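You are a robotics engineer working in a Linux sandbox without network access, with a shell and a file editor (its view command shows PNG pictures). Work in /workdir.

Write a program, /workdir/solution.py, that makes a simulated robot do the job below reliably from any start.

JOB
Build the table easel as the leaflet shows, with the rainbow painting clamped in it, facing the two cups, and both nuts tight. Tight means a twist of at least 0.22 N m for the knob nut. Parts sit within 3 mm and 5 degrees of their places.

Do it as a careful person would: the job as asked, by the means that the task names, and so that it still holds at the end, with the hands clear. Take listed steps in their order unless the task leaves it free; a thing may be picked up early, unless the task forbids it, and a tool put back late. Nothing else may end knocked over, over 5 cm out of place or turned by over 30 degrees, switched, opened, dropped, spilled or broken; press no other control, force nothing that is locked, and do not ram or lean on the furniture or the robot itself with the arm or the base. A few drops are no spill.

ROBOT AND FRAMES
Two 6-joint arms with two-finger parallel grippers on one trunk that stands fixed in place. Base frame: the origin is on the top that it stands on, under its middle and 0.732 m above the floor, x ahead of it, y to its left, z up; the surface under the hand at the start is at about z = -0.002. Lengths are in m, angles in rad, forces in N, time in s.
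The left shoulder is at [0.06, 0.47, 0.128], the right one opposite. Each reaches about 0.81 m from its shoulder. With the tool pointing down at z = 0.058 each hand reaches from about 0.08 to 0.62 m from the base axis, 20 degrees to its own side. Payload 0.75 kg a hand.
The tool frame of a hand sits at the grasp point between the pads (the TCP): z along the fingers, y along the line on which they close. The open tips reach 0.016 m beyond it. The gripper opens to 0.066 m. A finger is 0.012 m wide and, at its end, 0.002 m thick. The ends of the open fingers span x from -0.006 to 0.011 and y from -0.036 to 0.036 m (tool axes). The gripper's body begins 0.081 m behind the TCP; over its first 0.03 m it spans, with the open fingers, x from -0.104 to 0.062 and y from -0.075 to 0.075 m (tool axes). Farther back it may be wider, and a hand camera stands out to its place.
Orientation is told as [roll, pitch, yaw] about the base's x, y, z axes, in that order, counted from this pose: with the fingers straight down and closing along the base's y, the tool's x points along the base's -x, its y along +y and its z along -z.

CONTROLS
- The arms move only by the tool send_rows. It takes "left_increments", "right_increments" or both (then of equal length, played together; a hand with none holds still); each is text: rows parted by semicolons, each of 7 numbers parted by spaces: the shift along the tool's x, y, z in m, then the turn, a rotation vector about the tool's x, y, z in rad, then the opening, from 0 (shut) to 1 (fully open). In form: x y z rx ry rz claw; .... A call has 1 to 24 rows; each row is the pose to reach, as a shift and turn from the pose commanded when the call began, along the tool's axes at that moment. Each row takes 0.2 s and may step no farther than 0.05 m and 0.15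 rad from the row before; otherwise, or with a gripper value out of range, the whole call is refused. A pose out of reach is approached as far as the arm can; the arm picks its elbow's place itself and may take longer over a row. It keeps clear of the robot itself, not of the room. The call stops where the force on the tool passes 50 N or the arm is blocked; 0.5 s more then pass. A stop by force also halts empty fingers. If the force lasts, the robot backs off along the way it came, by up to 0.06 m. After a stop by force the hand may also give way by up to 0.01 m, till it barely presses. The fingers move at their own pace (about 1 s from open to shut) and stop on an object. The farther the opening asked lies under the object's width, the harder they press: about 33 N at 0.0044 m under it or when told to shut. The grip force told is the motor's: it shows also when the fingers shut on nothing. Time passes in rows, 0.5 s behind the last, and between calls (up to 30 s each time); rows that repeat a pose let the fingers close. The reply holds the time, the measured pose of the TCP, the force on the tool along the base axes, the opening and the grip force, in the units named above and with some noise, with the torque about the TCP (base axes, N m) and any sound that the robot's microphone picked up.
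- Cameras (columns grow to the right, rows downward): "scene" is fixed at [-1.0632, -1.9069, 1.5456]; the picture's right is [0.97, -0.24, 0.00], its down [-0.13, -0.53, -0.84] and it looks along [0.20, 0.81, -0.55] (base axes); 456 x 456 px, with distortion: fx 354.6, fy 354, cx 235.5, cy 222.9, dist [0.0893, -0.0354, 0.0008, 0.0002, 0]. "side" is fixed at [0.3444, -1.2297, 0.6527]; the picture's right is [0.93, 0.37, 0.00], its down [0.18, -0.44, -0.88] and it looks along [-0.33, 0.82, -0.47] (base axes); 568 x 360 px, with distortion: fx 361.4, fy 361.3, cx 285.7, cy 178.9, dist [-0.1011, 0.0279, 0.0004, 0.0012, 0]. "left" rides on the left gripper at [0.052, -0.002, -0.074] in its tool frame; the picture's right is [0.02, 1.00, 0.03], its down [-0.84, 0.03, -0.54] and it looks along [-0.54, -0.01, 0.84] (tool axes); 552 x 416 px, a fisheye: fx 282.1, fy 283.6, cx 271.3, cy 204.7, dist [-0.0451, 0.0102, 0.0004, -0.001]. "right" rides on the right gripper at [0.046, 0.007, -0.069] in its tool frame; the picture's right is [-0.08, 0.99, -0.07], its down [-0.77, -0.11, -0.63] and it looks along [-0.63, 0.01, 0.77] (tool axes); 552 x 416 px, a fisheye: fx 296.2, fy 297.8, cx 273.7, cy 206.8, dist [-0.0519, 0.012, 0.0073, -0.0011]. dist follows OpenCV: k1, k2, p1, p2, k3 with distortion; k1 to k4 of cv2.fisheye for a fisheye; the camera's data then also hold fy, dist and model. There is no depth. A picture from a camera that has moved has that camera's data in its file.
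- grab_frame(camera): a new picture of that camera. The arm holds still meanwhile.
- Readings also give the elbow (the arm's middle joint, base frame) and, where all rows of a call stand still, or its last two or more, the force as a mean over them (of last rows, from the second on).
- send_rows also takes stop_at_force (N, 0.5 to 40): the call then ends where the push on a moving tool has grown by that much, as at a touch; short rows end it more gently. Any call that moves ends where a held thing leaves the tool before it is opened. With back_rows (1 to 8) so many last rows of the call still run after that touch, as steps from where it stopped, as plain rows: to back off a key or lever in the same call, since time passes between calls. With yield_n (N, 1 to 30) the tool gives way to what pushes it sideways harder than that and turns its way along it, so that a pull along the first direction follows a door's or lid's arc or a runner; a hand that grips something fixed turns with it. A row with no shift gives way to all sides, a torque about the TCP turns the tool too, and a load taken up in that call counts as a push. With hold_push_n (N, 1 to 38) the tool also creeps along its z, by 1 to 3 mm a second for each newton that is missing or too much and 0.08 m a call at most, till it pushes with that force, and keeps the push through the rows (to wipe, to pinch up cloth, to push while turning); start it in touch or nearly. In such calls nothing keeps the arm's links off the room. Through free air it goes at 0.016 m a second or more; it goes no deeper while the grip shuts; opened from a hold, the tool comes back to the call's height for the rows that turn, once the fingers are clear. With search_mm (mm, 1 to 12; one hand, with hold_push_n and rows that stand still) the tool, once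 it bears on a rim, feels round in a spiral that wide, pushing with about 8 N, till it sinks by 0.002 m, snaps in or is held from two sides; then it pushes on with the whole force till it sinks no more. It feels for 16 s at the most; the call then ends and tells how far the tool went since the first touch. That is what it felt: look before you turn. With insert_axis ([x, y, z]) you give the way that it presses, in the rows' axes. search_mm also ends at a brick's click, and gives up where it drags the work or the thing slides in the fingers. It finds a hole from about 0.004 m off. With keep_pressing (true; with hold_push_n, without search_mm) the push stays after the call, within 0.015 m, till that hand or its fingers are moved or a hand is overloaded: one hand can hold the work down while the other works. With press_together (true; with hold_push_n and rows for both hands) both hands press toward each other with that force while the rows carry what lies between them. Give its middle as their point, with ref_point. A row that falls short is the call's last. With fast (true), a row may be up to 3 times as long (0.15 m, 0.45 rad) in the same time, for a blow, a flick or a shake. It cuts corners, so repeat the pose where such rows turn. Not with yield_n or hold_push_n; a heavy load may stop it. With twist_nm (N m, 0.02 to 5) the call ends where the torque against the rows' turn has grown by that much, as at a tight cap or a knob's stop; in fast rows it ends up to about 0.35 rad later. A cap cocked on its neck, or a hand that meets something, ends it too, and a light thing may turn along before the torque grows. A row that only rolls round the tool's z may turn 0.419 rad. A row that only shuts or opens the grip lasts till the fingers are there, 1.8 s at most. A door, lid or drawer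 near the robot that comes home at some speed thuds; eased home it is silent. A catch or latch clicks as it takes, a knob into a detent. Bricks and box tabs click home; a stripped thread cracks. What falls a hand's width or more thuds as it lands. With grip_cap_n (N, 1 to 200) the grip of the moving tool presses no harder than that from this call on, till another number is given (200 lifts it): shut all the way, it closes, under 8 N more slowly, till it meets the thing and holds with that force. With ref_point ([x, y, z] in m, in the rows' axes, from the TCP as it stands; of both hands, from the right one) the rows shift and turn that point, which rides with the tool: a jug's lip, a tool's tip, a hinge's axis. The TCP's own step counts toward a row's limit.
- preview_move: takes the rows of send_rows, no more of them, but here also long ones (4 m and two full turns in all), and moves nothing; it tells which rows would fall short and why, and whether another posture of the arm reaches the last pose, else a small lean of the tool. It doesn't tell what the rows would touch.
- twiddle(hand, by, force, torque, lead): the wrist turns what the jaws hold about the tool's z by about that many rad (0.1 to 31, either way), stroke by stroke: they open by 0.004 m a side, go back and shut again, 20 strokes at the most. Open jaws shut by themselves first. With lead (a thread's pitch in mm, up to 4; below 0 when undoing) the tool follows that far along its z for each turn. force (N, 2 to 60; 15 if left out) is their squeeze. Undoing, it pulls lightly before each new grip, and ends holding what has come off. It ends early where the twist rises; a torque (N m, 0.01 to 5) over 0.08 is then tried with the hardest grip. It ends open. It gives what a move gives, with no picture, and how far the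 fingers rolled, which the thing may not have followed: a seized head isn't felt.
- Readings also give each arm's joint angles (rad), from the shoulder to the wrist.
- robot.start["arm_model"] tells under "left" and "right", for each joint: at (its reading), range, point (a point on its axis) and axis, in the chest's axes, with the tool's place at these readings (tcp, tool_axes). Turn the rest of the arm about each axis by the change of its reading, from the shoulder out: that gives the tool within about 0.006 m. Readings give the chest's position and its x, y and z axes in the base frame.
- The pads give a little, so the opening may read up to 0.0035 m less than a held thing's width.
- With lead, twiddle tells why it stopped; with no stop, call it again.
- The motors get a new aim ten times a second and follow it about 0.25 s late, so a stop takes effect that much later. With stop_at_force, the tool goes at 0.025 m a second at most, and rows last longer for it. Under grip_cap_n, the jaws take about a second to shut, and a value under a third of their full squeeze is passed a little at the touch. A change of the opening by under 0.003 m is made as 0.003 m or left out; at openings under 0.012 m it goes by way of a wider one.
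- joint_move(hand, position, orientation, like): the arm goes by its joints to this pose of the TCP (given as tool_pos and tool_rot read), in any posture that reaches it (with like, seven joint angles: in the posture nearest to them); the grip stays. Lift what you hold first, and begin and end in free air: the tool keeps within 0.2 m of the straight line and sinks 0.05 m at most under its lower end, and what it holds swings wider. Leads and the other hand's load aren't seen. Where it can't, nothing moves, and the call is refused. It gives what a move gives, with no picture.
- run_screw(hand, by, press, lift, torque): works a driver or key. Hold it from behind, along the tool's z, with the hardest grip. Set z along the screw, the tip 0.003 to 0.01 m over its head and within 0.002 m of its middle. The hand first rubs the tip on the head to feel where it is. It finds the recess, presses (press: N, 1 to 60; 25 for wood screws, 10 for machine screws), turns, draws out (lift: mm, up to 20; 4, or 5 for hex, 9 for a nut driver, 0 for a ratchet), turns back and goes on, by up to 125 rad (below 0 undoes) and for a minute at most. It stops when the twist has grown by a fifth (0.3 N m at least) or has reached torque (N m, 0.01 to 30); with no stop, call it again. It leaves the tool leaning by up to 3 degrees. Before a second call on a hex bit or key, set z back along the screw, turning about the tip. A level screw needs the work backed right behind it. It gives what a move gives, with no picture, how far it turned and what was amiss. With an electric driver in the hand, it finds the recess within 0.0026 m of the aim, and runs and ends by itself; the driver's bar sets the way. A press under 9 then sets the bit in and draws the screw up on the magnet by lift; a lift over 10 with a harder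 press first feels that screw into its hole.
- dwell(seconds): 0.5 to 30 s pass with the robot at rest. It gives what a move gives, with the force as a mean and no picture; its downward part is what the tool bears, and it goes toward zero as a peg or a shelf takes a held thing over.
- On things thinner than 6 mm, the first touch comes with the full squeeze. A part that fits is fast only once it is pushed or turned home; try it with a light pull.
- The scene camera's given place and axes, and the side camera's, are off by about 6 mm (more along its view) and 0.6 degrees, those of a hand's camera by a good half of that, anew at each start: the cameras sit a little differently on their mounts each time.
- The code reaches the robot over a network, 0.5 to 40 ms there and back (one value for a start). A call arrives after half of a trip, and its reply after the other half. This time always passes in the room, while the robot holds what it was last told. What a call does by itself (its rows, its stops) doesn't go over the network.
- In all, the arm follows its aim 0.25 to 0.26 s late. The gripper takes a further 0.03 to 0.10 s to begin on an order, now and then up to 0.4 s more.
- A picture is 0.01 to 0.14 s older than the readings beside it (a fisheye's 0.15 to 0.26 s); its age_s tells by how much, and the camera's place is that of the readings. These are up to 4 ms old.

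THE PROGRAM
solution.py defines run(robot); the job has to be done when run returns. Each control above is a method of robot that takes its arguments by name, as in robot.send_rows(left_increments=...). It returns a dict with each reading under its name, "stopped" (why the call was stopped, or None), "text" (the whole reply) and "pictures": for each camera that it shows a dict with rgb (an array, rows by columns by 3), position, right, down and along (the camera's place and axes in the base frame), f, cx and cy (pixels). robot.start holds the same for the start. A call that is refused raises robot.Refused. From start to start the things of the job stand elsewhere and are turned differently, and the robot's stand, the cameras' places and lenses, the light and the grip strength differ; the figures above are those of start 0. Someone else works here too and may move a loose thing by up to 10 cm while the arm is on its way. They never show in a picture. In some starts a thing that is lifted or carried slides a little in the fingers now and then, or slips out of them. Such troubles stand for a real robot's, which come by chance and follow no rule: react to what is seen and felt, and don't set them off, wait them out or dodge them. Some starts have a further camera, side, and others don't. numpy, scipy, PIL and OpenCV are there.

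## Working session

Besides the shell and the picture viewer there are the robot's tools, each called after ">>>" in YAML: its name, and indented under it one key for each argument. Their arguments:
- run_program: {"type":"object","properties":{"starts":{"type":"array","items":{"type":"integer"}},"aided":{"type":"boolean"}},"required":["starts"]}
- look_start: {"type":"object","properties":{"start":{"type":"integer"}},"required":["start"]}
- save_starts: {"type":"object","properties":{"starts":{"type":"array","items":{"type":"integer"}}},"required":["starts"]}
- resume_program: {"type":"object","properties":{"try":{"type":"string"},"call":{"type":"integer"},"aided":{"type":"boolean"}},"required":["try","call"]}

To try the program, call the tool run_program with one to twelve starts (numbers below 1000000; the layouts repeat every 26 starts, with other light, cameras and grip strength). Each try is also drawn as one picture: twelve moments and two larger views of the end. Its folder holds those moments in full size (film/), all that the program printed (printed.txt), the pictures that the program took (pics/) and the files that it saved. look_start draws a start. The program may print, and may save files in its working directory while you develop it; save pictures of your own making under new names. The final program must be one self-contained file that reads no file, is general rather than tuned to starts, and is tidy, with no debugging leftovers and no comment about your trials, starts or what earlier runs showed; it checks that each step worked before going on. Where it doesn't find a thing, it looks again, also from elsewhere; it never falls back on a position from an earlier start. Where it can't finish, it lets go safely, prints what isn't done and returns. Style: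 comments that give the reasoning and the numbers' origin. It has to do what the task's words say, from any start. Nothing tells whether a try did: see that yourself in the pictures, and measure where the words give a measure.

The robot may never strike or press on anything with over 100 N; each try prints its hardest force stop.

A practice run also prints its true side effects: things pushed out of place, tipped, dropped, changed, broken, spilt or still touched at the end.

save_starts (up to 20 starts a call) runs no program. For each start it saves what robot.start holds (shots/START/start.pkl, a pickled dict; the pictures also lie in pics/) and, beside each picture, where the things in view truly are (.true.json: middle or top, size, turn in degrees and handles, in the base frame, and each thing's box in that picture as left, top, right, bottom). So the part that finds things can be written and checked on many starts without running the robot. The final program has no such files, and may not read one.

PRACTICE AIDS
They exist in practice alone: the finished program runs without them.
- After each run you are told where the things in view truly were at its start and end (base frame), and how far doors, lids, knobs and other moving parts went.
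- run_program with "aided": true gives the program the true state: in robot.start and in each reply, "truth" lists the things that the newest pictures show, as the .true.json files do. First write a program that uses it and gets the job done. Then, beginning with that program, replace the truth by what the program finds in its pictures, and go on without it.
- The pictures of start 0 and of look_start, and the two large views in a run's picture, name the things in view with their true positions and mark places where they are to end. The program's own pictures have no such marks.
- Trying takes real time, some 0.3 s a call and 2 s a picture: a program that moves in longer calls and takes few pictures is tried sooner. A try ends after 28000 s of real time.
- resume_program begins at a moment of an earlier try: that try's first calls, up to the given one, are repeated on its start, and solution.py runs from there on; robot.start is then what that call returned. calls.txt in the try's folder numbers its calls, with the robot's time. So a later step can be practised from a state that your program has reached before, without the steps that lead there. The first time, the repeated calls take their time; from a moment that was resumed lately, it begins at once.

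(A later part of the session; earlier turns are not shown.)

>>> run_program:
  starts: [401,402,403,404,405]

```text
start 401: the program ran to its end; ended at 2995 s after 2579 calls; force stops 0; side effects: none; picture: runs/071_start401/film.png
truly, at the start (base frame, m): easel base middle [0.379, 0.199, 0.011], turned -152.0 degrees; upright middle [0.338, 0.485, 0.016], turned -95.0 degrees; upright middle [0.393, 0.474, 0.017], turned -95.0 degrees; ledge peg middle [0.218, 0.254, 0.009], turned -18.0 degrees; ledge peg middle [0.193, 0.179, 0.009], turned 162.0 degrees; foot rail middle [0.325, -0.198, 0.001], turned -104.0 degrees; ledge middle [0.253, 0.492, 0.009], turned -80.0 degrees; rainbow painting middle [0.496, 0.487, 0.043], turned -114.0 degrees; clamp bar middle [0.204, -0.038, 0.0], turned 36.0 degrees; head rail middle [0.118, -0.232, -0.001], turned -78.0 degrees; steel cup middle [0.216, -0.174, 0.008], turned 150.0 degrees; steel cup middle [0.409, -0.343, 0.008], turned 133.0 degrees; knob nut middle [0.228, 0.336, 0.0], turned 90.0 degrees; knob nut middle [0.179, 0.366, 0.0], turned 70.0 degrees; clamp rest middle [0.415, -0.04, -0.001], turned -131.0 degrees; peg board middle [0.192, 0.179, -0.001], turned -108.0 degrees
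truly, at the end (base frame, m): easel base middle [0.237, -0.016, 0.011], turned -87.0 degrees; upright middle [0.254, 0.045, 0.122], turned -87.0 degrees; upright middle [0.26, -0.075, 0.122], turned -87.0 degrees; ledge peg middle [0.254, 0.057, 0.066], turned 4.0 degrees; ledge peg middle [0.261, -0.087, 0.066], turned 4.0 degrees; foot rail middle [0.257, -0.015, 0.036], turned -87.0 degrees; ledge middle [0.245, -0.016, 0.089], turned -87.0 degrees; rainbow painting middle [0.238, -0.016, 0.136], turned -87.0 degrees; clamp bar middle [0.244, -0.016, 0.187], turned -87.0 degrees; head rail middle [0.256, -0.015, 0.223], turned 93.0 degrees; steel cup middle [0.18, 0.019, 0.014], turned 33.0 degrees; steel cup middle [0.185, -0.058, 0.015], turned 16.0 degrees; knob nut middle [0.26, -0.076, 0.235], turned 34.0 degrees; knob nut middle [0.254, 0.045, 0.235], turned -13.0 degrees; drive roller middle [0.348, -0.541, 0.015], turned -2.0 degrees; spacer block middle [0.248, -0.536, 0.008], turned -92.0 degrees
The easel is built and both nuts are tight.

start 402: the program ran to its end; ended at 3314 s after 4031 calls; force stops 0; side effects: none; picture: runs/071_start402/film.png
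truly, at the start (base frame, m): easel base middle [0.413, 0.028, 0.011], turned -72.0 degrees; upright middle [0.328, 0.3, 0.018], turned -75.0 degrees; upright middle [0.379, 0.316, 0.018], turned -75.0 degrees; foot rail middle [0.526, -0.405, 0.001], turned -147.0 degrees; ledge middle [0.333, -0.429, 0.009], turned -131.0 degrees; rainbow painting middle [0.482, 0.321, 0.049], turned -111.0 degrees; clamp bar middle [0.67, -0.312, 0.0], turned 106.0 degrees; head rail middle [0.172, -0.123, -0.001], turned 89.0 degrees; steel cup middle [0.288, -0.113, 0.008], turned 59.0 degrees; steel cup middle [0.489, -0.318, 0.008], turned -20.0 degrees; knob nut middle [0.229, 0.028, 0.0], turned 24.0 degrees; knob nut middle [0.236, -0.053, 0.0], turned -84.0 degrees; leaflet middle [0.627, 0.028, 0.126], turned -84.0 degrees; upright board middle [0.356, 0.319, 0.002], turned -75.0 degrees; clamp rest middle [0.447, -0.179, -0.001], turned 117.0 degrees; slotted block middle [0.482, 0.321, 0.003], turned -111.0 degrees
truly, at the end (base frame, m): easel base middle [0.244, 0.019, 0.011], turned -87.0 degrees; upright middle [0.266, -0.038, 0.118], turned -87.0 degrees; upright middle [0.26, 0.079, 0.118], turned -87.0 degrees; ledge peg middle [0.26, 0.09, 0.064], turned 4.0 degrees; ledge peg middle [0.267, -0.049, 0.064], turned -178.0 degrees; foot rail middle [0.263, 0.02, 0.035], turned -87.0 degrees; ledge middle [0.251, 0.02, 0.086], turned -87.0 degrees; rainbow painting middle [0.244, 0.019, 0.132], turned -87.0 degrees; clamp bar middle [0.25, 0.02, 0.181], turned -87.0 degrees; head rail middle [0.262, 0.021, 0.216], turned -88.0 degrees; steel cup middle [0.189, 0.053, 0.013], turned -57.0 degrees; steel cup middle [0.193, -0.02, 0.013], turned 85.0 degrees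; knob nut middle [0.259, 0.079, 0.228], turned 63.0 degrees; top block middle [0.354, -0.582, 0.004], turned -32.0 degrees; drive roller middle [0.445, -0.644, 0.015], turned -170.0 degrees; spacer block middle [0.352, -0.726, 0.01], turned -128.0 degrees
The easel is built and both nuts are tight.

start 403: the program ran to its end; ended at 2999 s after 4498 calls; force stops 0; side effects: ea clamp was dropped, not set down; picture: runs/071_start403/film.png
truly, at the start (base frame, m): easel base middle [0.135, 0.178, 0.015], turned -1.0 degrees; upright middle [0.281, 0.477, 0.024], turned 156.0 degrees; upright middle [0.348, 0.444, 0.022], turned -107.0 degrees; ledge peg middle [0.355, -0.299, 0.013], turned 51.0 degrees; ledge peg middle [0.399, -0.335, 0.013], turned 33.0 degrees; foot rail middle [0.216, 0.462, 0.005], turned 71.0 degrees; ledge middle [0.175, -0.262, 0.013], turned -31.0 degrees; rainbow painting middle [0.5, 0.341, 0.046], turned -74.0 degrees; clamp bar middle [0.339, -0.054, 0.009], turned -77.0 degrees; head rail middle [0.13, -0.11, 0.003], turned 144.0 degrees; steel cup middle [0.174, 0.028, 0.012], turned 19.0 degrees; steel cup middle [0.292, -0.207, 0.012], turned 91.0 degrees; knob nut middle [0.356, 0.1, 0.004], turned 117.0 degrees; knob nut middle [0.332, 0.25, 0.004], turned 59.0 degrees; clamp rest middle [0.391, -0.027, 0.004], turned -80.0 degrees; leaflet middle [0.583, 0.047, 0.127], turned -90.0 degrees
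truly, at the end (base frame, m): easel base middle [0.23, 0.005, 0.015], turned -89.0 degrees; upright middle [0.248, 0.063, 0.123], turned -89.0 degrees; upright middle [0.249, -0.054, 0.123], turned -89.0 degrees; foot rail middle [0.25, 0.005, 0.039], turned 91.0 degrees; ledge middle [0.237, 0.005, 0.091], turned -89.0 degrees; rainbow painting middle [0.229, 0.004, 0.137], turned -89.0 degrees; clamp bar middle [0.157, 0.019, 0.016], turned -88.0 degrees; head rail middle [0.13, -0.11, 0.003], turned 144.0 degrees; steel cup middle [0.048, -0.168, 0.012], turned 177.0 degrees; steel cup middle [0.292, -0.207, 0.012], turned 91.0 degrees; drive roller middle [0.336, -0.609, 0.019], turned -166.0 degrees; spacer block middle [0.252, -0.593, 0.013], turned -109.0 degrees; top roller middle [0.39, -0.582, 0.02], turned -166.0 degrees; roller board middle [0.361, -0.589, 0.004], turned -76.0 degrees; top block middle [0.241, -0.463, 0.007], turned -92.0 degrees; upright board middle [0.309, 0.471, 0.006], turned -106.0 degrees
Setback (fit the clamp bar): the clamp bar slipped out of the right hand.
Setback (fit the clamp bar): a base is nowhere to be seen.
Setback (fit the clamp bar): a base is nowhere to be seen.
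Setback (fit the clamp bar): a base is nowhere to be seen.
Setback (fit the clamp bar): a base is nowhere to be seen.
Setback (fit the clamp bar): a base is nowhere to be seen.
Setback (fit the clamp bar): a base is nowhere to be seen.
Setback (fit the clamp bar): a base is nowhere to be seen.
Not done: fit the clamp bar, fit the head rail, fit the nuts, fit the cups, check the finished easel.

start 404: the program ran to its end; ended at 2709 s after 2012 calls; force stops 0; side effects: none; picture: runs/071_start404/film.png
truly, at the start (base frame, m): easel base middle [0.394, -0.031, 0.013], turned -99.0 degrees; upright middle [0.348, 0.301, 0.021], turned -5.0 degrees; upright middle [0.404, 0.278, 0.021], turned -19.0 degrees; ledge peg middle [0.238, 0.298, 0.012], turned 1.0 degrees; ledge peg middle [0.24, 0.208, 0.012], turned -179.0 degrees; foot rail middle [0.399, -0.411, 0.004], turned 169.0 degrees; ledge middle [0.309, -0.245, 0.011], turned -90.0 degrees; rainbow painting middle [0.518, 0.248, 0.053], turned -107.0 degrees; clamp bar middle [0.39, -0.244, 0.009], turned -93.0 degrees; head rail middle [0.173, 0.008, 0.002], turned -68.0 degrees; steel cup middle [0.207, -0.404, 0.01], turned 162.0 degrees; steel cup middle [0.305, -0.489, 0.01], turned -30.0 degrees; knob nut middle [0.482, 0.388, 0.003], turned 137.0 degrees; knob nut middle [0.15, 0.31, 0.003], turned 88.0 degrees; upright board middle [0.38, 0.278, 0.004], turned -83.0 degrees; peg board middle [0.239, 0.208, 0.001], turned -89.0 degrees
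truly, at the end (base frame, m): easel base middle [0.263, -0.011, 0.013], turned -91.0 degrees; upright middle [0.282, -0.071, 0.124], turned -91.0 degrees; upright middle [0.284, 0.049, 0.124], turned -91.0 degrees; ledge peg middle [0.285, 0.061, 0.068], turned 13.0 degrees; ledge peg middle [0.282, -0.083, 0.068], turned 175.0 degrees; foot rail middle [0.283, -0.011, 0.038], turned 89.0 degrees; ledge middle [0.27, -0.011, 0.091], turned -91.0 degrees; rainbow painting middle [0.263, -0.011, 0.138], turned -91.0 degrees; clamp bar middle [0.269, -0.011, 0.189], turned -91.0 degrees; head rail middle [0.282, -0.012, 0.224], turned -92.0 degrees; steel cup middle [0.21, 0.029, 0.016], turned -20.0 degrees; steel cup middle [0.208, -0.048, 0.016], turned -180.0 degrees; knob nut middle [0.283, 0.049, 0.237], turned -123.0 degrees; knob nut middle [0.281, -0.071, 0.237], turned -18.0 degrees; corner block middle [0.246, 0.67, 0.011], turned -138.0 degrees; corner block middle [0.314, 0.68, 0.011], turned -100.0 degrees
Setback (bring the base within reach): the head rail is no longer where it was.
The easel is built and both nuts are tight.

start 405: the program ran to its end; ended at 2274 s after 759 calls; force stops 0; side effects: none; picture: runs/071_start405/film.png
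truly, at the start (base frame, m): easel base middle [0.232, -0.012, 0.011], turned -86.0 degrees; upright middle [0.328, 0.26, 0.017], turned -161.0 degrees; upright middle [0.379, 0.249, 0.017], turned 179.0 degrees; ledge peg middle [0.171, 0.324, 0.008], turned 170.0 degrees; ledge peg middle [0.157, 0.239, 0.008], turned 171.0 degrees; foot rail middle [0.311, -0.581, 0.0], turned 174.0 degrees; ledge middle [0.258, -0.302, 0.009], turned -110.0 degrees; rainbow painting middle [0.463, 0.213, 0.053], turned 91.0 degrees; clamp bar middle [0.086, -0.277, -0.001], turned 133.0 degrees; head rail middle [0.323, -0.488, -0.002], turned 2.0 degrees; steel cup middle [0.288, -0.41, 0.008], turned -148.0 degrees; steel cup middle [0.458, -0.406, 0.008], turned -179.0 degrees; knob nut middle [0.265, 0.408, -0.001], turned -72.0 degrees; knob nut middle [0.452, 0.06, -0.001], turned -14.0 degrees; upright board middle [0.344, 0.254, -0.001], turned -91.0 degrees; slotted block middle [0.463, 0.213, 0.002], turned -89.0 degrees
truly, at the end (base frame, m): easel base middle [0.232, -0.012, 0.011], turned -86.0 degrees; upright middle [0.328, 0.26, 0.017], turned 167.0 degrees; upright middle [0.378, 0.251, 0.017], turned 148.0 degrees; foot rail middle [0.311, -0.581, 0.0], turned 174.0 degrees; ledge middle [0.258, -0.302, 0.009], turned -110.0 degrees; rainbow painting middle [0.392, 0.073, 0.021], turned 120.0 degrees; clamp bar middle [0.086, -0.277, -0.001], turned 133.0 degrees; head rail middle [0.323, -0.488, -0.002], turned 2.0 degrees; steel cup middle [0.288, -0.41, 0.008], turned -148.0 degrees; steel cup middle [0.458, -0.406, 0.008], turned -179.0 degrees; knob nut middle [0.265, 0.408, -0.001], turned -72.0 degrees; corner block middle [0.283, 0.614, 0.007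], turned -104.0 degrees; corner block middle [0.349, 0.647, 0.007], turned -93.0 degrees; corner block middle [0.387, 0.601, 0.007], turned -135.0 degrees; long frame batten middle [0.291, 0.733, 0.003], turned -8.0 degrees; corner block middle [0.156, 0.696, 0.007], turned -115.0 degrees
Setback (stand the painting up): a painting is nowhere to be seen.
Setback (stand the painting up): a painting is nowhere to be seen.
Setback (stand the painting up): a painting is nowhere to be seen.
Setback (stand the painting up): a painting is nowhere to be seen.
Setback (stand the painting up): a painting is nowhere to be seen.
Setback (stand the painting up): a painting is nowhere to be seen.
Setback (stand the painting up): a painting is nowhere to be seen.
Setback (stand the painting up): a painting is nowhere to be seen.
Not done: stand the painting up, fit the uprights, fit the foot rail, fit the pegs, fit the ledge, fit the painting, fit the clamp bar, fit the head rail, fit the nuts, fit the cups, check the finished easel.
```

```bash
cd /workdir; ls runs/071_start403/pics | wc -l; ls runs/071_start405/pics | wc -l; cat src/k_look.py
```

```text
660
624


# ----------------------------------------------------------------------------
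# Moving about and looking
# ----------------------------------------------------------------------------

PAIRS = ("upright", "nut", "cup", "peg")
AT_REST = ((0.1, 0.05), (3, 3))       # mm and degrees by which a part may have moved: hardly, or by a nudge
PARKED = -20       # degrees: turned outward, an arm is out of the other's way
# Inward turn, reach, height, tilt and roll of the first pictures: a near ring and a far one. The hands
# stay as high as they start, and roll so that the fingers don't hide the same things each time.
SURVEY = ([(inward, 0.2, 0.28, -20, roll) for inward, roll in ((-35, 0), (10, 20), (50, -20), (92, 0))]
          + [(inward, 0.33, 0.29, -3, roll) for inward, roll in ((80, 20), (55, -20), (28, 20), (0, -20), (-28, 0))])


class Bench:
    """The robot at its table, and all that it knows of what lies there."""

    def __init__(self, robot):
        self.belief, self.ground, self.random = Belief(), Ground(), np.random.default_rng(0)
        self.arms = [Arm(robot, self.belief, self.ground, side) for side in ("left", "right")]
        self.arms[1].other, self.arms[0].other = self.arms
        self.parts = [Part(self.belief, kind) for kind in KINDS.values() for _ in range(1 + (kind.name in PAIRS))]
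        self.base = self.parts[0]
        self.setbacks = 0       # how often the step in hand has failed
        self.belief.fixed = [Body(shape, shift(*arm.kin.shoulder[:2]))
                             for arm in self.arms for shape in (ARM_PLATE, ARM_COLUMN)]
        self.belief.fixed += [Body(MAST, np.eye(4))]

    def try_to_go(self, arm, posture):
        arm.regain_aim()
        if arm.postures(arm.root @ arm.kin.forward(posture))[1] < -0.03:
            return False
        for margin in (20 * MM, 12 * MM, 5 * MM, 4 * MM, 3 * MM):
            path = Space(arm, self.ground).path(arm.posture, posture, margin, self.random)
            if path:
                arm.trim = np.zeros(6)
                arm.follow(path, 0.7 if arm.load else 1)
                return True
        return False

    def go(self, arm, posture):
        if not self.try_to_go(arm, posture):
            raise Trouble(f"the {arm.side} arm finds no clear way")

    def park(self, arm):
        if travel(arm.posture, arm.above(PARKED)) > 0.1:
            self.go(arm, arm.above(PARKED))

    def view(self, points, distance, arms=None, **wishes):
        """A picture of these points, taken by the nearer free hand that can get at them; None if neither can."""
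        free = arms or [arm for arm in self.arms if not arm.load]
        free = sorted(free, key=lambda arm: norm(points.mean(0) - arm.kin.shoulder))
        for farther, arm in itertools.product((1, 1.3, 1.7, 2.3), free):
            space = Space(arm, self.ground, other_arm=bool(arm.other.load))
            for posture in space.viewpoints(points, farther * distance, self.random, **wishes)[:1]:
                if not arm.other.load:
                    self.park(arm.other)
                if self.try_to_go(arm, posture):
                    if arm.opening < OPEN:
                        arm.grip(OPEN)
                    return arm.picture()
        LOG("no view")
        return None

    def track(self, picture, part, slack=AT_REST):
        """Fit a part where it is thought to be; failing that, allow for ever more movement (mm, degrees).

        Tells how well it fits, or None if the picture shows too little of it.
        """
        before, best = self.belief.save(), (0, None)
        for i, (mm, degrees) in enumerate(slack):
            part.may_have_moved(mm, degrees)
            fit = Fit(picture, part)
            if i == 0 and (expected := fit.count) < 12:
                return None
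            # The least movement that explains the picture is the likeliest. Gloss and shade can spoil the colours.
            quality = fit.quality and (fit.quality * (0.4 + 0.6 * fit.colour_match())
                                       - 0.04 * i - 0.1 * max(0, norm(fit.x) - 4))
            quality *= min(1, fit.count / (0.85 * expected))      # a fit that slinks out of sight proves little
            LOG("  fit", part.name, mm, fit.count, round(quality, 2), round(norm(fit.x), 1), level=2)
            # A hand sees its own load from one side only, and a fit that is little better may be quite wrong.
            if quality > best[0] + 0.1 * (best[0] > 0.55 and picture.arm.load is part):
                fit.accept()
                if all(arm.touches_load() for arm in self.arms if arm.load is part):
                    best = quality, self.belief.save()
            self.belief.restore(before)
            if quality > 0.8:
                break
        if best[0] > 0.5:
            self.belief.restore(best[1])
        return best[0]

    def review(self, picture, but=()):
        """Fit the parts nearby: they tell where the camera is. A missing one is sought round its place."""
        for part in self.parts:
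            shows = part.known and not part.tumbled and prominence(picture, part.body) > 0.5
            if shows and part not in (*but, picture.arm.other.load):
                quality = self.track(picture, part, AT_REST[:1 if part.seat else 2])
                absent = quality is not None and quality < 0.35 and prominence(picture, part.body) > 2
                if absent and part.parent is None:
                    middle = part.body.middle[:2]
                    part.missed = not self.detect(part, [picture], middle - 0.13, middle + 0.13, 0.66)
                    LOG("missing", part.name, round(quality, 2), part.missed, (part.body.middle[:2] - middle) * 1e3)

    def unsettle(self):
        """After the easel has been touched, its parts may be anywhere within their play."""
        self.base.may_have_moved(1, 0.7)
        for part in self.parts:
            if part.seat and part.parent is part.seat:
                part.seat.expect(max(part.seat.offset()[0], 0) if part.seat.thread or not part.seat.checked else 0)

    def detect(self, part, pictures, low=BENCH[0], high=BENCH[1], least=0.56, charted=None):
        """Seek a part with its middle between low and high. Tells how well the best pose fits, or 0 if none does."""
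        def candidates(rests, count):
            rim = part.shape.radius
            chart = Chart(pictures[:count], np.maximum(low - rim, BENCH[0]), np.minimum(high + rim, BENCH[1]))
            within = ((low <= chart.grid) & (chart.grid <= high)).all(2)
            return [c for rest in rests for c in chart.candidates(rest, self.belief.size, 3 + 6 // len(rests), within)]

        if part.tumbled:
            found = candidates(part.kind.rests + part.kind.odd, charted) + candidates(part.kind.propped, 1)
        else:
            found = candidates(part.rests, charted)
        return choose(part, sorted(found, key=lambda c: -c[0]), pictures, least=least)

    def survey(self):
        """Find everything, and learn the arms' errors from seeing the same parts in many postures."""
        for arm in self.arms:
            self.park(arm)
        pictures = []
        for arm in self.arms:
            for place in SURVEY:
                self.go(arm, arm.above(*place))
                pictures.append(arm.picture())
            learn_camera(arm, pictures[-len(SURVEY):])
        # Till the errors are known the pictures disagree by centimetres, so the base is sought in each alone.
        rest, unlearnt = self.base.kind.rests[0], self.belief.cov.copy()
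        candidates = [c for picture in pictures for c in Chart([picture], *BENCH, 6 * MM).candidates(rest, 1, 2)]
        if not choose(self.base, sorted(candidates, key=lambda c: -c[0])[:8], pictures, mm=30):
            raise Trouble("the base is nowhere to be seen")
        # That first step was too large for a linear filter: keep where it led, but learn the certainty anew.
        self.belief.cov = unlearnt
        rest.put(self.base, self.base.T, 30, 8)
        examine(self.base, pictures, 10)
        leaflets = sorted(find_leaflets(pictures), key=lambda leaflet: abs(leaflet.T[1, 3]))
        self.belief.fixed += leaflets + [Body(WALL, leaflet.T) for leaflet in leaflets[:1]]
        for part in self.parts[1:]:
            self.detect(part, pictures)
        self.ground.update(pictures, self.belief.bodies())
        for arm in self.arms:
            eyes = []
            for _ in range(4):
                picture = self.view(self.base.body.world(BASE.sparse), 0.22, [arm], unlike=eyes)
                if picture:
                    self.review(picture)
                    eyes.append(picture.eye)

    def close_up(self, part, elevation=(45, 85), **wishes):
        picture = self.view(part.body.world(part.shape.sparse), 0.1 + part.shape.radius, elevation=elevation, **wishes)
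        if picture:
            self.review(picture, but=[part])
        return picture

    def inspect(self, part):
        """Look at a loose part from close by. If it has fallen, has been moved or was never found, search for it."""
        part.missed, middle = False, part.body.middle
        picture = part.known and not part.tumbled and self.close_up(part)
        if picture:
            # From afar a part's two ends can be mixed up, so other poses get their chance too.
            quality = self.track(picture, part) or 0
            better = self.detect(part, [picture], middle[:2] - 0.06, middle[:2] + 0.06, max(0.6, quality + 0.02))
            if better or quality > 0.6:
                return
            LOG("lost", part.name, quality)
        self.search(part)

    def search(self, part):
        """Look round where the part was last, then all over the table."""
        places = [np.array([x, y, 0]) for y in np.linspace(-0.56, 0.56, 6) for x in (0.13, 0.35, 0.57)]
        last = part.body.middle * [1, 1, 0]
        places = [last] * 3 * part.known + sorted(places, key=lambda place: norm(place - last))
        part.tumbled, pictures = True, []
        least = 0.56 - 0.05 * min(self.setbacks, 2)      # a dull picture may show it too faintly to convince at once
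        for place in places:
            patch = place + 0.1 * np.array([[x, y, 0.2] for x in (-1, 0, 1) for y in (-1, 0, 1)])
            picture = self.view(patch, 0.24, elevation=(50, 88), unlike=[p.eye for p in pictures[:2]])
            if picture:
                pictures = [picture] + pictures[:2]
                self.review(picture)
                if self.detect(part, pictures, place[:2] - 0.25, place[:2] + 0.25, least) and self.identify(part):
                    return self.ground.update(pictures, self.belief.bodies())
        raise Trouble(f"a {part.name} is nowhere to be seen")

    def identify(self, part):
        """From above, a part looks much the same on several of its sides. Views from lower down tell them apart."""
        pictures, middle = [], part.body.middle[:2]
        for elevation in ((50, 85), (20, 45), (20, 45)):
            pictures += filter(None, [self.close_up(part, elevation, unlike=[picture.eye for picture in pictures])])
        part.tumbled = not self.detect(part, pictures, middle - 0.05, middle + 0.05, 0.58 - 0.01 * self.setbacks, 1)
        if part.name == "cup" and not part.tumbled and len(pictures) > 1 and abs(part.T[2, 2]) > 0.9:
            # Its outline is the same either way up. But seen from low down its mouth is dark, and its bottom shines.
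            top, picture = part.body.middle + CUP.middle * self.belief.size, pictures[-1].locate()
            LOG("mouth", picture.tones[0][picture.cell(picture.project(top))])
            if (picture.tones[0][picture.cell(picture.project(top))] < -0.4) != (part.T[2, 2] > 0):
                part.turn_over()
        LOG("identified", part.name, not part.tumbled, part.body.middle * 1e3, part.T[2, :3], TR(part.name))
        return not part.tumbled
```

View /workdir/runs/071_start403/film.png

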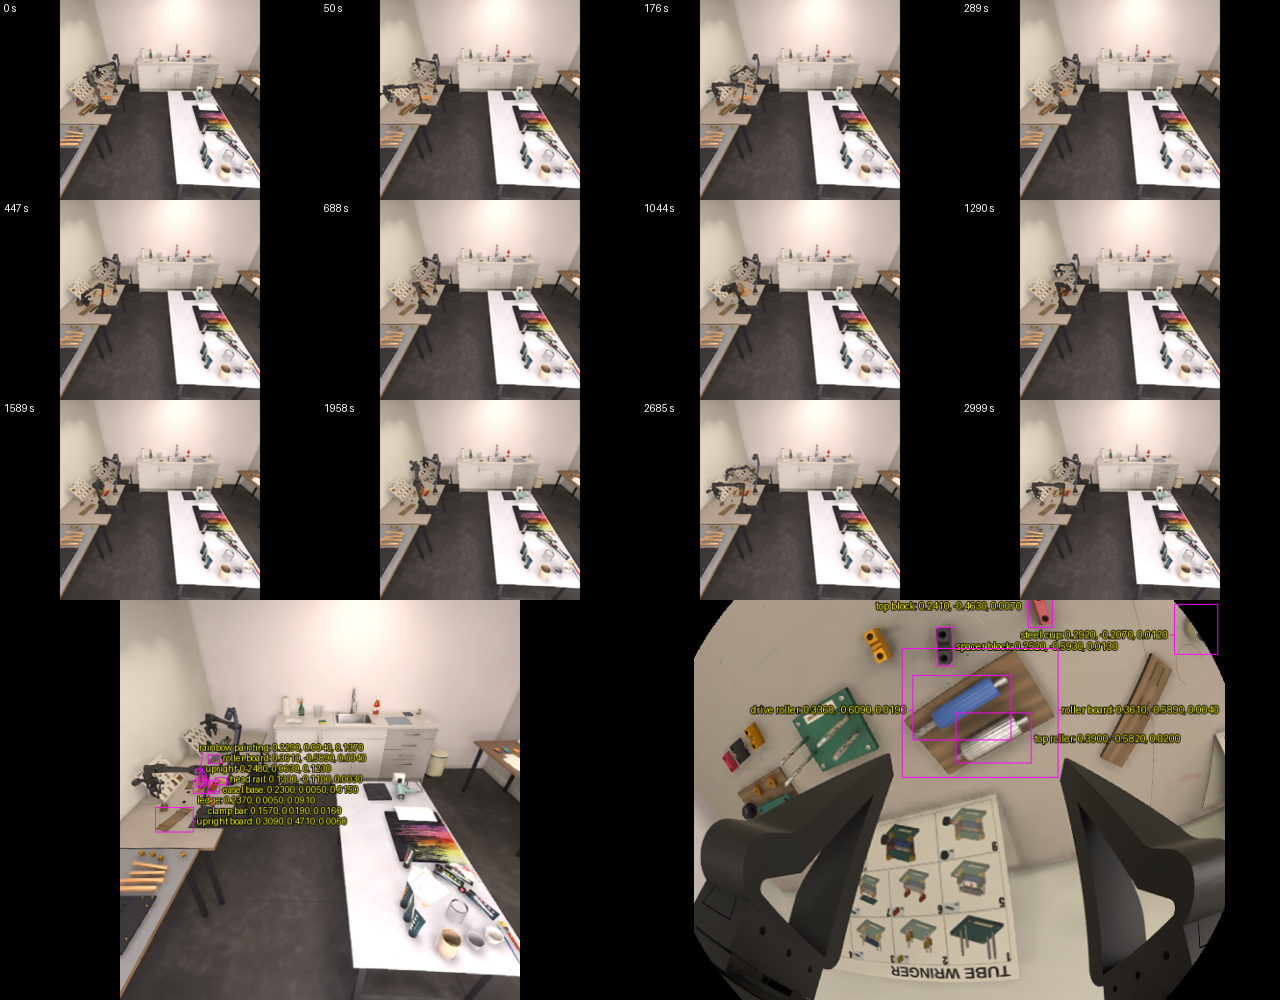

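View /workdir/runs/071_start405/film.png

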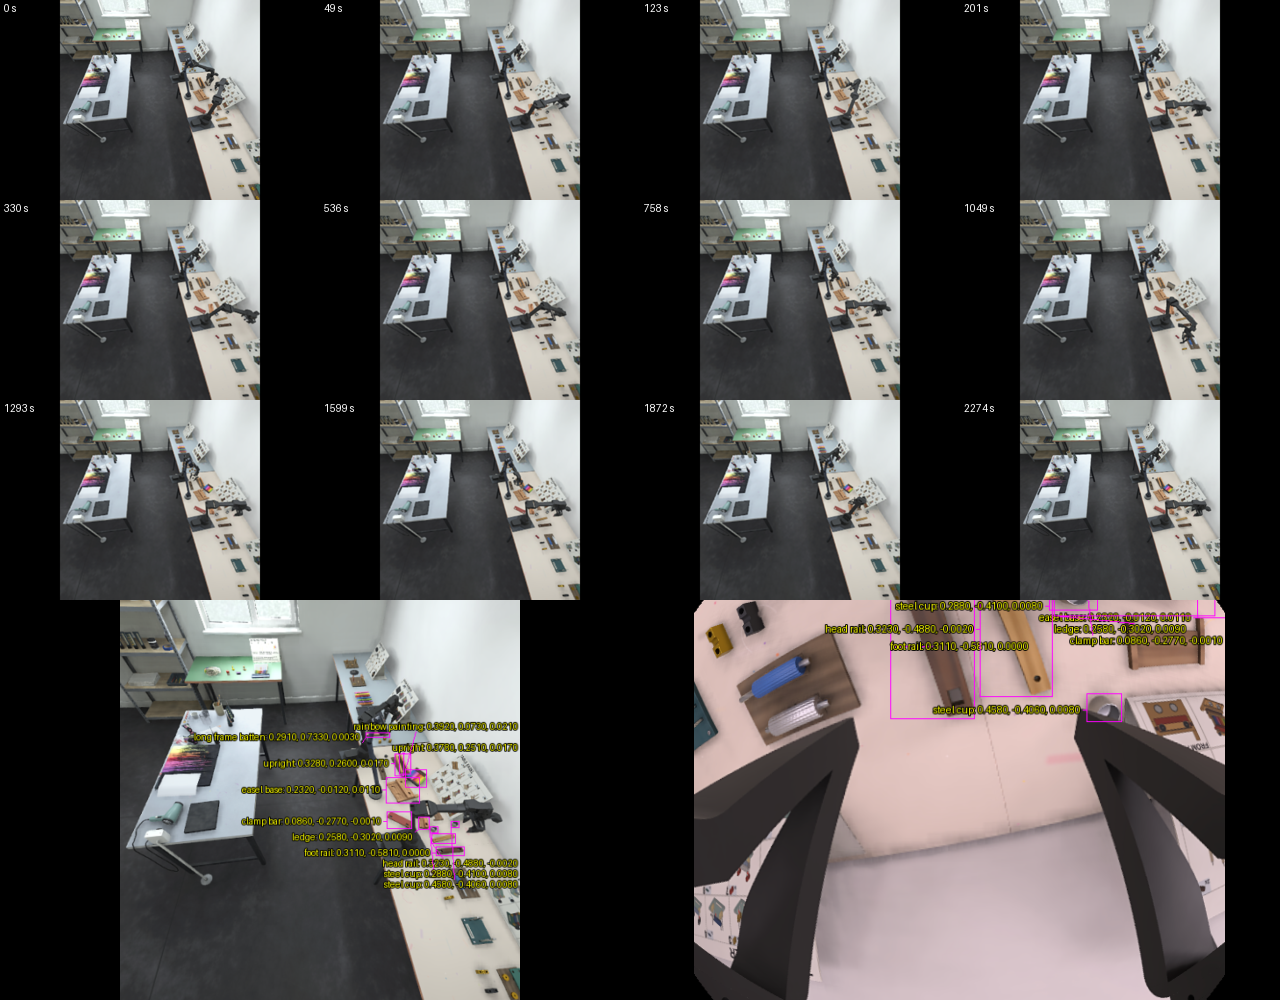

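```bash
cd /workdir; ls -l --time-style=full-iso tmp/final_071.py tmp/w1.py; for s in 401 402 403 404 405; do ls -l --time-style=full-iso runs/071_start$s/film.png runs/071_start$s/calls.txt; ls -lt --time-style=full-iso runs/071_start$s/pics | sed -n '2p;$p'; grep -c preview runs/071_start$s/calls.txt; done; cat tools/pp.py; uptime
```

```text
-rw-r--r-- 1 agent agent 152226 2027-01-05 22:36:49.115634876 +0000 tmp/final_071.py
-rw-r--r-- 1 agent agent   1520 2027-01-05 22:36:40.404334898 +0000 tmp/w1.py
-rw-r--r-- 1 agent agent   63207 1970-01-01 00:00:00.000000000 +0000 runs/071_start401/calls.txt
-rw-r--r-- 1 agent agent 1049894 1970-01-01 00:00:00.000000000 +0000 runs/071_start401/film.png
-rw-r--r-- 1 agent agent    275 1970-01-01 00:00:00.000000000 +0000 000_left.json
-rw-r--r-- 1 agent agent 354017 1970-01-01 00:00:00.000000000 +0000 997_left.png
1023
-rw-r--r-- 1 agent agent 101627 1970-01-01 00:00:00.000000000 +0000 runs/071_start402/calls.txt
-rw-r--r-- 1 agent agent 970996 1970-01-01 00:00:00.000000000 +0000 runs/071_start402/film.png
-rw-r--r-- 1 agent agent    274 1970-01-01 00:00:00.000000000 +0000 000_left.json
-rw-r--r-- 1 agent agent 299260 1970-01-01 00:00:00.000000000 +0000 986_left.png
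2374
-rw-r--r-- 1 agent agent 113177 1970-01-01 00:00:00.000000000 +0000 runs/071_start403/calls.txt
-rw-r--r-- 1 agent agent 933567 1970-01-01 00:00:00.000000000 +0000 runs/071_start403/film.png
-rw-r--r-- 1 agent agent    274 1970-01-01 00:00:00.000000000 +0000 000_left.json
-rw-r--r-- 1 agent agent 256371 1970-01-01 00:00:00.000000000 +0000 997_left.png
3268
-rw-r--r-- 1 agent agent   48588 1970-01-01 00:00:00.000000000 +0000 runs/071_start404/calls.txt
-rw-r--r-- 1 agent agent 1114873 1970-01-01 00:00:00.000000000 +0000 runs/071_start404/film.png
-rw-r--r-- 1 agent agent    273 1970-01-01 00:00:00.000000000 +0000 000_left.json
-rw-r--r-- 1 agent agent 280779 1970-01-01 00:00:00.000000000 +0000 998_left.png
616
-rw-r--r-- 1 agent agent  17265 1970-01-01 00:00:00.000000000 +0000 runs/071_start405/calls.txt
-rw-r--r-- 1 agent agent 996637 1970-01-01 00:00:00.000000000 +0000 runs/071_start405/film.png
-rw-r--r-- 1 agent agent    272 1970-01-01 00:00:00.000000000 +0000 000_left.json
-rw-r--r-- 1 agent agent 272489 1970-01-01 00:00:00.000000000 +0000 821_left.png
0
"""pp.py RUN from to [cols] [f] : contact sheet of a run's own pictures (by index) with camera places"""
import sys,glob,json,cv2,numpy as np
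r=sorted(glob.glob(f'/workdir/runs/{sys.argv[1]}*'))[-1];fs=sorted(glob.glob(r+'/pics/*.png'),key=lambda f:int(f.split('/')[-1].split('_')[0]))
a,b=int(sys.argv[2]),int(sys.argv[3]);cols=int(sys.argv[4]) if len(sys.argv)>4 else 6;f=float(sys.argv[5]) if len(sys.argv)>5 else .5
ims=[]
for i,p in list(enumerate(fs))[a:b]:
    im=cv2.resize(cv2.imread(p)[::-1,::-1],None,fx=f,fy=f,interpolation=cv2.INTER_AREA);j=json.load(open(p[:-4]+'.json'))
    cv2.putText(im,'%d %s %s'%(i,p.split('_')[-1][0],' '.join('%d'%(v*1e3) for v in j.get('position',[]))),(3,14),0,.45,(0,255,255),1,cv2.LINE_AA);ims.append(im)
ims+=[ims[0]*0]*(-len(ims)%cols)
cv2.imwrite('/workdir/tmp/a.png',np.vstack([np.hstack(ims[k:k+cols]) for k in range(0,len(ims),cols)]))
 05:20:28 up  8:28,  0 users,  load average: 0.00, 0.00, 0.00
```

```bash
cd /workdir && cat src/m_job.py
```

```text
# ----------------------------------------------------------------------------
# The job
# ----------------------------------------------------------------------------

FOOTPRINT = Shape([box(100, (-112, 70), (0, BEAM_TOP))], step=12 * MM)
# Where the beam should stand for both hands to reach every seat (m ahead of the robot), going by the
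# grasp planner: with the cups toward the robot, and with the cups away from it.
STANDS = ((-90 * DEG, 0.22, 0.29), (90 * DEG, 0.19, 0.26))
STROKE = 5.4       # rad: the range of the hand's roll, less a margin


def place_of(T):
    return np.r_[T[:2, 3], heading(T[:3, 0])]


class Job(Fitter):

    def __init__(self, robot):
        super().__init__(robot)
        self.steps = leaflet_steps(self.base)
        self.seats = [seat for seats in self.steps.values() for seat in seats]
        self.plan = [("find the parts", self.survey), ("bring the base within reach", self.place_base),
                     ("stand the painting up", self.raise_painting)]
        for name in self.steps:
            self.plan.append((f"fit the {name}" + "s" * (name in PAIRS), partial(self.complete, name)))
        self.plan += [("check the finished easel", self.last_check), ("clear the hands", self.stand_clear)]

    def misplacement(self, places):
        """0 for the best place (x, y, yaw) of the base, 1 at the edge of those that will do."""
        x, y, yaw = np.moveaxis(places, -1, 0)
        off = np.linalg.norm([[(2 * x - near - far) / (far - near), y / 0.05, wrap(yaw - facing) / (20 * DEG)]
                              for facing, near, far in STANDS], axis=1).min(0)
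        # A hand has to point straight down from 35 mm over its nut, which with a large kit takes all its reach.
        kin, post = self.arms[0].kin, POSTS[1] * MM * self.belief.size
        rise = self.steps["nut"][0].ideal[2, 3] + 35 * MM + kin.hand - apply(self.belief.stand.T, kin.shoulder)[2]
        out = np.hypot(x + post * abs(np.cos(yaw)) - kin.shoulder[0],
                       abs(y) - post * abs(np.sin(yaw)) + kin.shoulder[1])
        return np.maximum(off, 1.4 + (np.hypot(out, rise) - kin.upper - kin.fore) / (20 * MM))

    def base_route(self):
        """Poses through which to slide the base to a good place, past the boards and as few parts as can be."""
        chart, size = self.ground.chart, self.belief.size
        points = np.dstack([chart.grid, np.zeros(chart.grid.shape[:2])])
        loose = [part for part in self.parts[1:] if part.known and not part.seat]
        layers = [self.ground.gaps(self.ground.clutter, self.belief.fixed)]
        layers += [part.body.distance(points + part.body.middle * Z) for part in loose]
        rim = FOOTPRINT.points[FOOTPRINT.points[:, 2] == 0] @ [size, size * 1j, 0]
        now = place_of(self.base.T)
        toll = 100 if any(seat.part for seat in self.seats) else 3      # for each m: a half-built easel makes no detour

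        def along(routes):
            corners = np.concatenate([np.tile(now, (len(routes), 1, 1)), routes.reshape(-1, 3, 3)], 1)
            return np.concatenate([np.linspace(corners[:, i], corners[:, i + 1], 7, axis=1) for i in range(3)], 1)

        def cost(routes):
            places = along(routes)
            swept = (places[..., :2] @ [1, 1j])[..., None] + rim * np.exp(1j * places[..., 2:])
            cells = np.stack([swept.real, swept.imag], -1)
            gaps = np.array([chart.read(layer, cells).min(2) for layer in layers])
            lack = np.maximum(np.minimum(gaps[:, :, :1] - 2 * MM, 12 * MM) - gaps, 0).max(2)
            length = abs(np.diff(swept, axis=1)).max(2).sum(1)
            off = self.misplacement(places[:, -1])
            return lack[0] / MM + (lack[1:] > 0).sum(0) + 2 * off ** 2 + off ** 6 + toll * length, lack

        facing, near, far = self.random.choice(STANDS, 3000).T
        ends = np.c_[self.random.uniform(near, far), 0 * near, now[2] + wrap(facing - now[2])]
        ends += self.random.normal(0, [0.005, 0.03, 0.2], ends.shape)
        shares = np.sort(np.c_[self.random.uniform(size=(len(ends), 3, 2)), np.ones((len(ends), 3, 1))])
        routes = (now + shares.transpose(0, 2, 1) * (ends - now)[:, None]).reshape(-1, 9)
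        route = seek(lambda routes: cost(routes)[0], routes, [0.04, 0.04, 0.2] * 2 + [0.015, 0.015, 0.1], self.random)
        LOG("route", now, route, cost(route[None])[0], cost(route[None])[1].ravel() * 1e3)
        return ([shift(x, y) @ turn(yaw * Z) for x, y, yaw in along(route[None])[0]],
                [part for part, lack in zip(loose, cost(route[None])[1][1:, 0]) if lack > 0])

    def place_base(self):
        """The tops of the uprights are within both hands' reach only with the base near the robot and square to it."""
        for _ in range(12):
            if self.base.missed:
                self.inspect(self.base)
            off = self.misplacement(place_of(self.base.T))
            if off < 1.1:
                return
            route, in_the_way = self.base_route()
            if off < min(self.misplacement(place_of(route[-1])) + 0.25, 1.6):
                return      # the boards leave no better place
            if in_the_way and self.setbacks < 3:
                self.inspect(in_the_way[0])
                handling = self.handling(in_the_way[0])
                spot, costs = handling.stopover(self.random, handling.on_table(handling.part.T) + handling.holding,
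                                                keep_out=[Body(FOOTPRINT, T, 1.3 * self.belief.size)
                                                          for T in route[::2]])
                self.set_down(self.pick_up(handling, costs), spot)
            else:
                self.slide_base(route)
                for part in in_the_way:      # what couldn't be cleared away has been pushed along
                    self.inspect(part)
        raise Trouble("the base can't be brought within reach")

    def slide_base(self, route):
        """Slide the base by a side rail, as far along the route as one grasp allows."""
        handling = self.handling(self.base)
        costs = np.maximum.accumulate(handling.at(route, [0 * Z]) + handling.slant(route) + handling.holding)
        last = max(np.isfinite(costs.min((1, 2))).sum() - 1, 1)
        arm, grasp = handling.best(costs[last])
        self.take(self.base, arm, grasp)
        hold = inv(route[0]) @ arm.T
        arm.follow(arm.postures(np.array(route[:last + 1]) @ hold)[0], 0.25)
        self.base.kind.rests[0].put(self.base, route[last], 6, 4)
        self.let_go(arm)
        self.inspect(self.base)

    def raise_painting(self):
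        """If the painting has toppled, both hands have to get at it, and later the uprights would be in their way."""
        painting = next(part for part in self.parts if part.name == "painting")
        for attempt in range(1, 7):
            if painting.needs_both_hands or painting.tumbled or not painting.known:
                self.search(painting)
            if not painting.needs_both_hands:
                return
            handling = self.handling(painting)
            spot, costs = handling.stopover(self.random, handling.on_table(painting.T) + handling.holding)
            if np.isfinite(costs.min()):
                self.set_down(self.pick_up(handling, costs), spot)
            else:
                (self.rearrange if attempt % 6 else self.drag)(painting)
        raise Trouble("the painting doesn't stand up")

    def look_at(self, seat, eyes):
        """Measure a fitted part: at home, or else along the way in. Tells whether it was seen."""
        part, last = seat.part, max(seat.offset()[0], 0)
        points = Body(part.shape, seat.before(last / 2), self.belief.size).world(part.shape.sparse)
        end_on = [points.mean(0) - seat.way] * 3      # from there it wouldn't show how far in the part is
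        front = -self.base.T[:3, 1] * (part.name == "painting")      # only from there both its sides show
        picture = self.view(points, 0.09 + part.shape.radius + last / 2,
                            elevation=(3, 65), unlike=eyes[-2:] + end_on, side=front)
        if not picture:
            raise Trouble(f"no hand finds a place to look at the {part.name} from")
        eyes.append(picture.eye)
        self.review(picture, but=[part])
        before, best = self.belief.save(), (0.5, None)
        for back in [seat.thread, last, *np.linspace(0, seat.depth, 3 + int(seat.depth / (12 * MM)))]:
            seat.expect(back)
            quality = self.track(picture, part) or 0
            if quality > best[0]:
                best = quality + 0.08, self.belief.save()
            self.belief.restore(before)
            if quality > 0.65:
                break
        self.belief.restore(best[1] or before)
        LOG("look_at", part.name, round(best[0] - 0.08, 2), np.array(seat.offset()) * [1e3, 1e3, 1 / DEG], TRUE(seat))
        return best[1] is not None

    def check(self, seat):
        """Make sure that a part sits within the 3 mm and 5 degrees allowed, less what the measurement may err."""
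        part, eyes, sightings = seat.part, [], 0
        for look in range(5 if part.name == "painting" else 4):
            if self.look_at(seat, eyes):
                sightings += 1
                short, across, turned = seat.offset()
                # A push puts these two right. It is asked for less readily each time, since little is left to gain.
                aside = abs((inv(seat.T) @ part.T)[0, 3]) * (short < 3 * MM) / (1.25 + 0.2 * self.setbacks)
                if {"peg": short, "painting": aside}.get(part.name, 0) > (1 + 0.4 * look) * MM:
                    self.press(seat)
                elif short < seat.thread + 2.4 * MM and across < 2.6 * MM and turned < 4.5 * DEG or part.name == "peg":
                    seat.checked = True
                    return
            if look == 1:
                self.inspect(self.base)
                self.unsettle()
        later = [other for other in self.seats[self.seats.index(seat):] if other.part and other.kind is not seat.kind]
        if later or seat.strokes:
            raise Trouble(f"the {part.name} is built in, but isn't in its place")
        if sightings > 1:
            return self.refit(seat)
        part.fall()
        part.seat = seat.part = None
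        raise Trouble(f"the {part.name} isn't in its place")

    def refit(self, seat):
        """Take a part that sits askew or short of home, draw it out and put it in again."""
        part, handling = seat.part, self.handling(seat.part)
        arm, grasp = handling.best(handling.at([part.T], [0 * Z])[0] + handling.in_seat(seat)[0] + handling.holding)
        self.take(part, arm, grasp)
        arm.glide(seat.before(0) @ inv(part.value), -seat.way, seat.depth + 10 * MM, 8 * MM, push=8 * MM)
        if seat.offset()[0] < seat.depth:
            raise Trouble(f"the {part.name} doesn't come out")
        part.seat = seat.part = None
        self.unsettle()
        self.fit(arm, seat)

    def hold_base(self, arm):
        handling = self.handling(self.base)
        handling.holding[self.arms.index(arm.other)] = np.inf
        self.pinch(self.base, *handling.best(handling.at([self.base.T], [0 * Z])[0] + handling.holding))
        self.unsettle()

    def tighten(self, seat):
        """Turn a nut by some strokes. The first six run it down, in a grip too light to harm the thread.

        Then the other hand holds the base, or the easel would turn along, and they go on in twos, firmly.
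        """
        def tool(up):
            # At this height the tips hold the nut all the way down and still clear the head rail by 5 mm.
            T = pose(TOOL_DOWN, seat.before(14 * MM + up)[:3, 3])
            return T @ turn((-STROKE / 2 - arm.postures(T)[0][5]) * Z)

        arm, firmly = min(self.arms, key=lambda arm: norm(seat.T[:3, 3] - arm.kin.shoulder)), seat.strokes >= 6
        if seat.strokes > 24:
            raise Trouble("the nut doesn't get tight")
        (self.hold_base if firmly else self.park)(arm.other)
        arm.grip(56 * MM)
        self.go(arm, arm.postures(tool(STANDOFF))[0])
        for _ in range(2 if firmly else 6 - seat.strokes):
            self.review(arm.picture())
            arm.release = arm.opening
            arm.settle(tool(0), -Z, [PAD], 1 * MM)
            seat.strokes += 1
            if firmly:
                over = self.pull_tight(arm)
                seat.thread, seat.checked = seat.thread * (not over), not over
            else:
                arm.shut(6)
                over = arm.roll(STROKE, twist_nm=0.15)["stopped"]
                seat.strokes = 6 if over else seat.strokes
            LOG("stroke", seat.strokes, round(arm.q[5], 2), round(arm.width * 1e3, 1), gap(seat.T, arm.T)[:3] * 1e3, TRUE(seat))
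            arm.wish = arm.posture
            arm.grip(arm.release)
            arm.straight(moved(arm.T, 15 * MM * Z))
            arm.release = None
            seat.expect(max(seat.thread - seat.strokes * STROKE / (2 * math.pi) * PITCH * MM, 0))
            self.unsettle()
            arm.regain_aim()
            if not seat.thread:
                break
            arm.follow([arm.postures(tool(STANDOFF))[0]], 1.1)
            if over:
                break
        if firmly:
            self.let_go(arm.other)

    def pull_tight(self, arm):
        """One firm stroke, step by step. Tells whether the nut got tight in it.

        The hand's roll tells the twist, less what the joint's own friction shows when it turns empty.
        """
        def twist(angle):
            return arm.roll(angle)[arm.side + "_torque"][2]

        friction, twists = np.mean([twist(0.05) for _ in range(4)]), np.zeros(1)
        arm.shut()
        # Once the nut is down the twist grows by 0.6 N m a rad. It is read to 0.025: three times over 0.3 is no chance.
        while arm.wish[5] < STROKE / 2 - 0.1 and arm.width > 22 * MM:
            twists = np.append(twists, twist(0.3 if twists[-1] < 0.1 else 0.07) - friction)
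            LOG("  pull", round(friction, 2), twists[-1:], round(arm.width * 1e3, 1), level=2)
            if sum(twists[-5:] > 0.3) > 2 or twists[-1] > 0.45:
                return True
        return False

    def complete(self, name):
        """Do one step of the leaflet, or what is left of it."""
        seats = self.steps[name]
        for _ in range(40):
            unchecked = [seat for seat in self.seats if seat.part and not seat.checked]
            empty = [seat for seat in self.seats[:self.seats.index(seats[-1]) + 1] if not seat.part]
            slack = [seat for seat in seats if seat.thread]
            if self.base.missed:
                self.inspect(self.base)
                if self.setbacks and self.misplacement(place_of(self.base.T)) > 1.5:
                    self.place_base()
            elif unchecked:
                self.check(unchecked[-1])
            elif empty or slack:
                MARK(name)
                if empty:
                    self.fit(*self.fetch([seat for seat in empty if seat.kind is empty[0].kind]))
                else:
                    self.tighten(slack[-1])      # the other nut would swing the head rail forward
                # The pegs sit loosely, and walk outward whenever the frame is handled.
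                for seat in self.steps["peg"]:
                    seat.checked &= name in ("peg", "cup")
            else:
                return
        raise Trouble(f"the {name} doesn't stay in its place")

    def last_check(self):
        for seat in self.steps["peg"]:
            self.press(seat)
        for seat in self.seats:
            seat.checked = False
        self.complete("cup")

    def stand_clear(self):
        for arm in self.arms:
            self.park(arm)

    def free_hands(self):
        """After a setback: leave a part that has gone in where it is, and set any other one down."""
        for arm in self.arms:
            part = arm.load
            if part is self.base:
                part.kind.rests[0].put(part, shift(*part.T[:2, 3]) @ turn(heading(part.T[:3, 0]) * Z), 6, 4)
            elif part and part.seat:
                self.leave(arm)
            elif part:
                part.tries += 1
                (self.put_aside if part.tries < 6 else self.lower)(arm)
            if arm.release is not None:
                self.let_go(arm)

    def work(self):
        """Go through the plan. A step that fails is taken up again where it stands, eight times at the most."""
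        while self.plan and self.setbacks < 8:
            name, step = self.plan[0]
            try:
                self.free_hands()
                MARK(name)
                step()
                self.plan, self.setbacks = self.plan[1:], 0
            except Trouble as trouble:
                print(f"Setback ({name}): {trouble}.")
                LOG("TROUBLE", trouble)
                self.setbacks += 1
                self.base.missed = True      # it may have been moved, and everything else goes by it


def run(robot):
    job = Job(robot)
    job.work()
    undone = [name for name, _ in job.plan[:-1]]
    if job.plan:
        job.plan, job.setbacks = job.plan[-1:], 0
        job.work()
    print("Not done: " + ", ".join(undone) + "." if undone else "The easel is built and both nuts are tight.")
```

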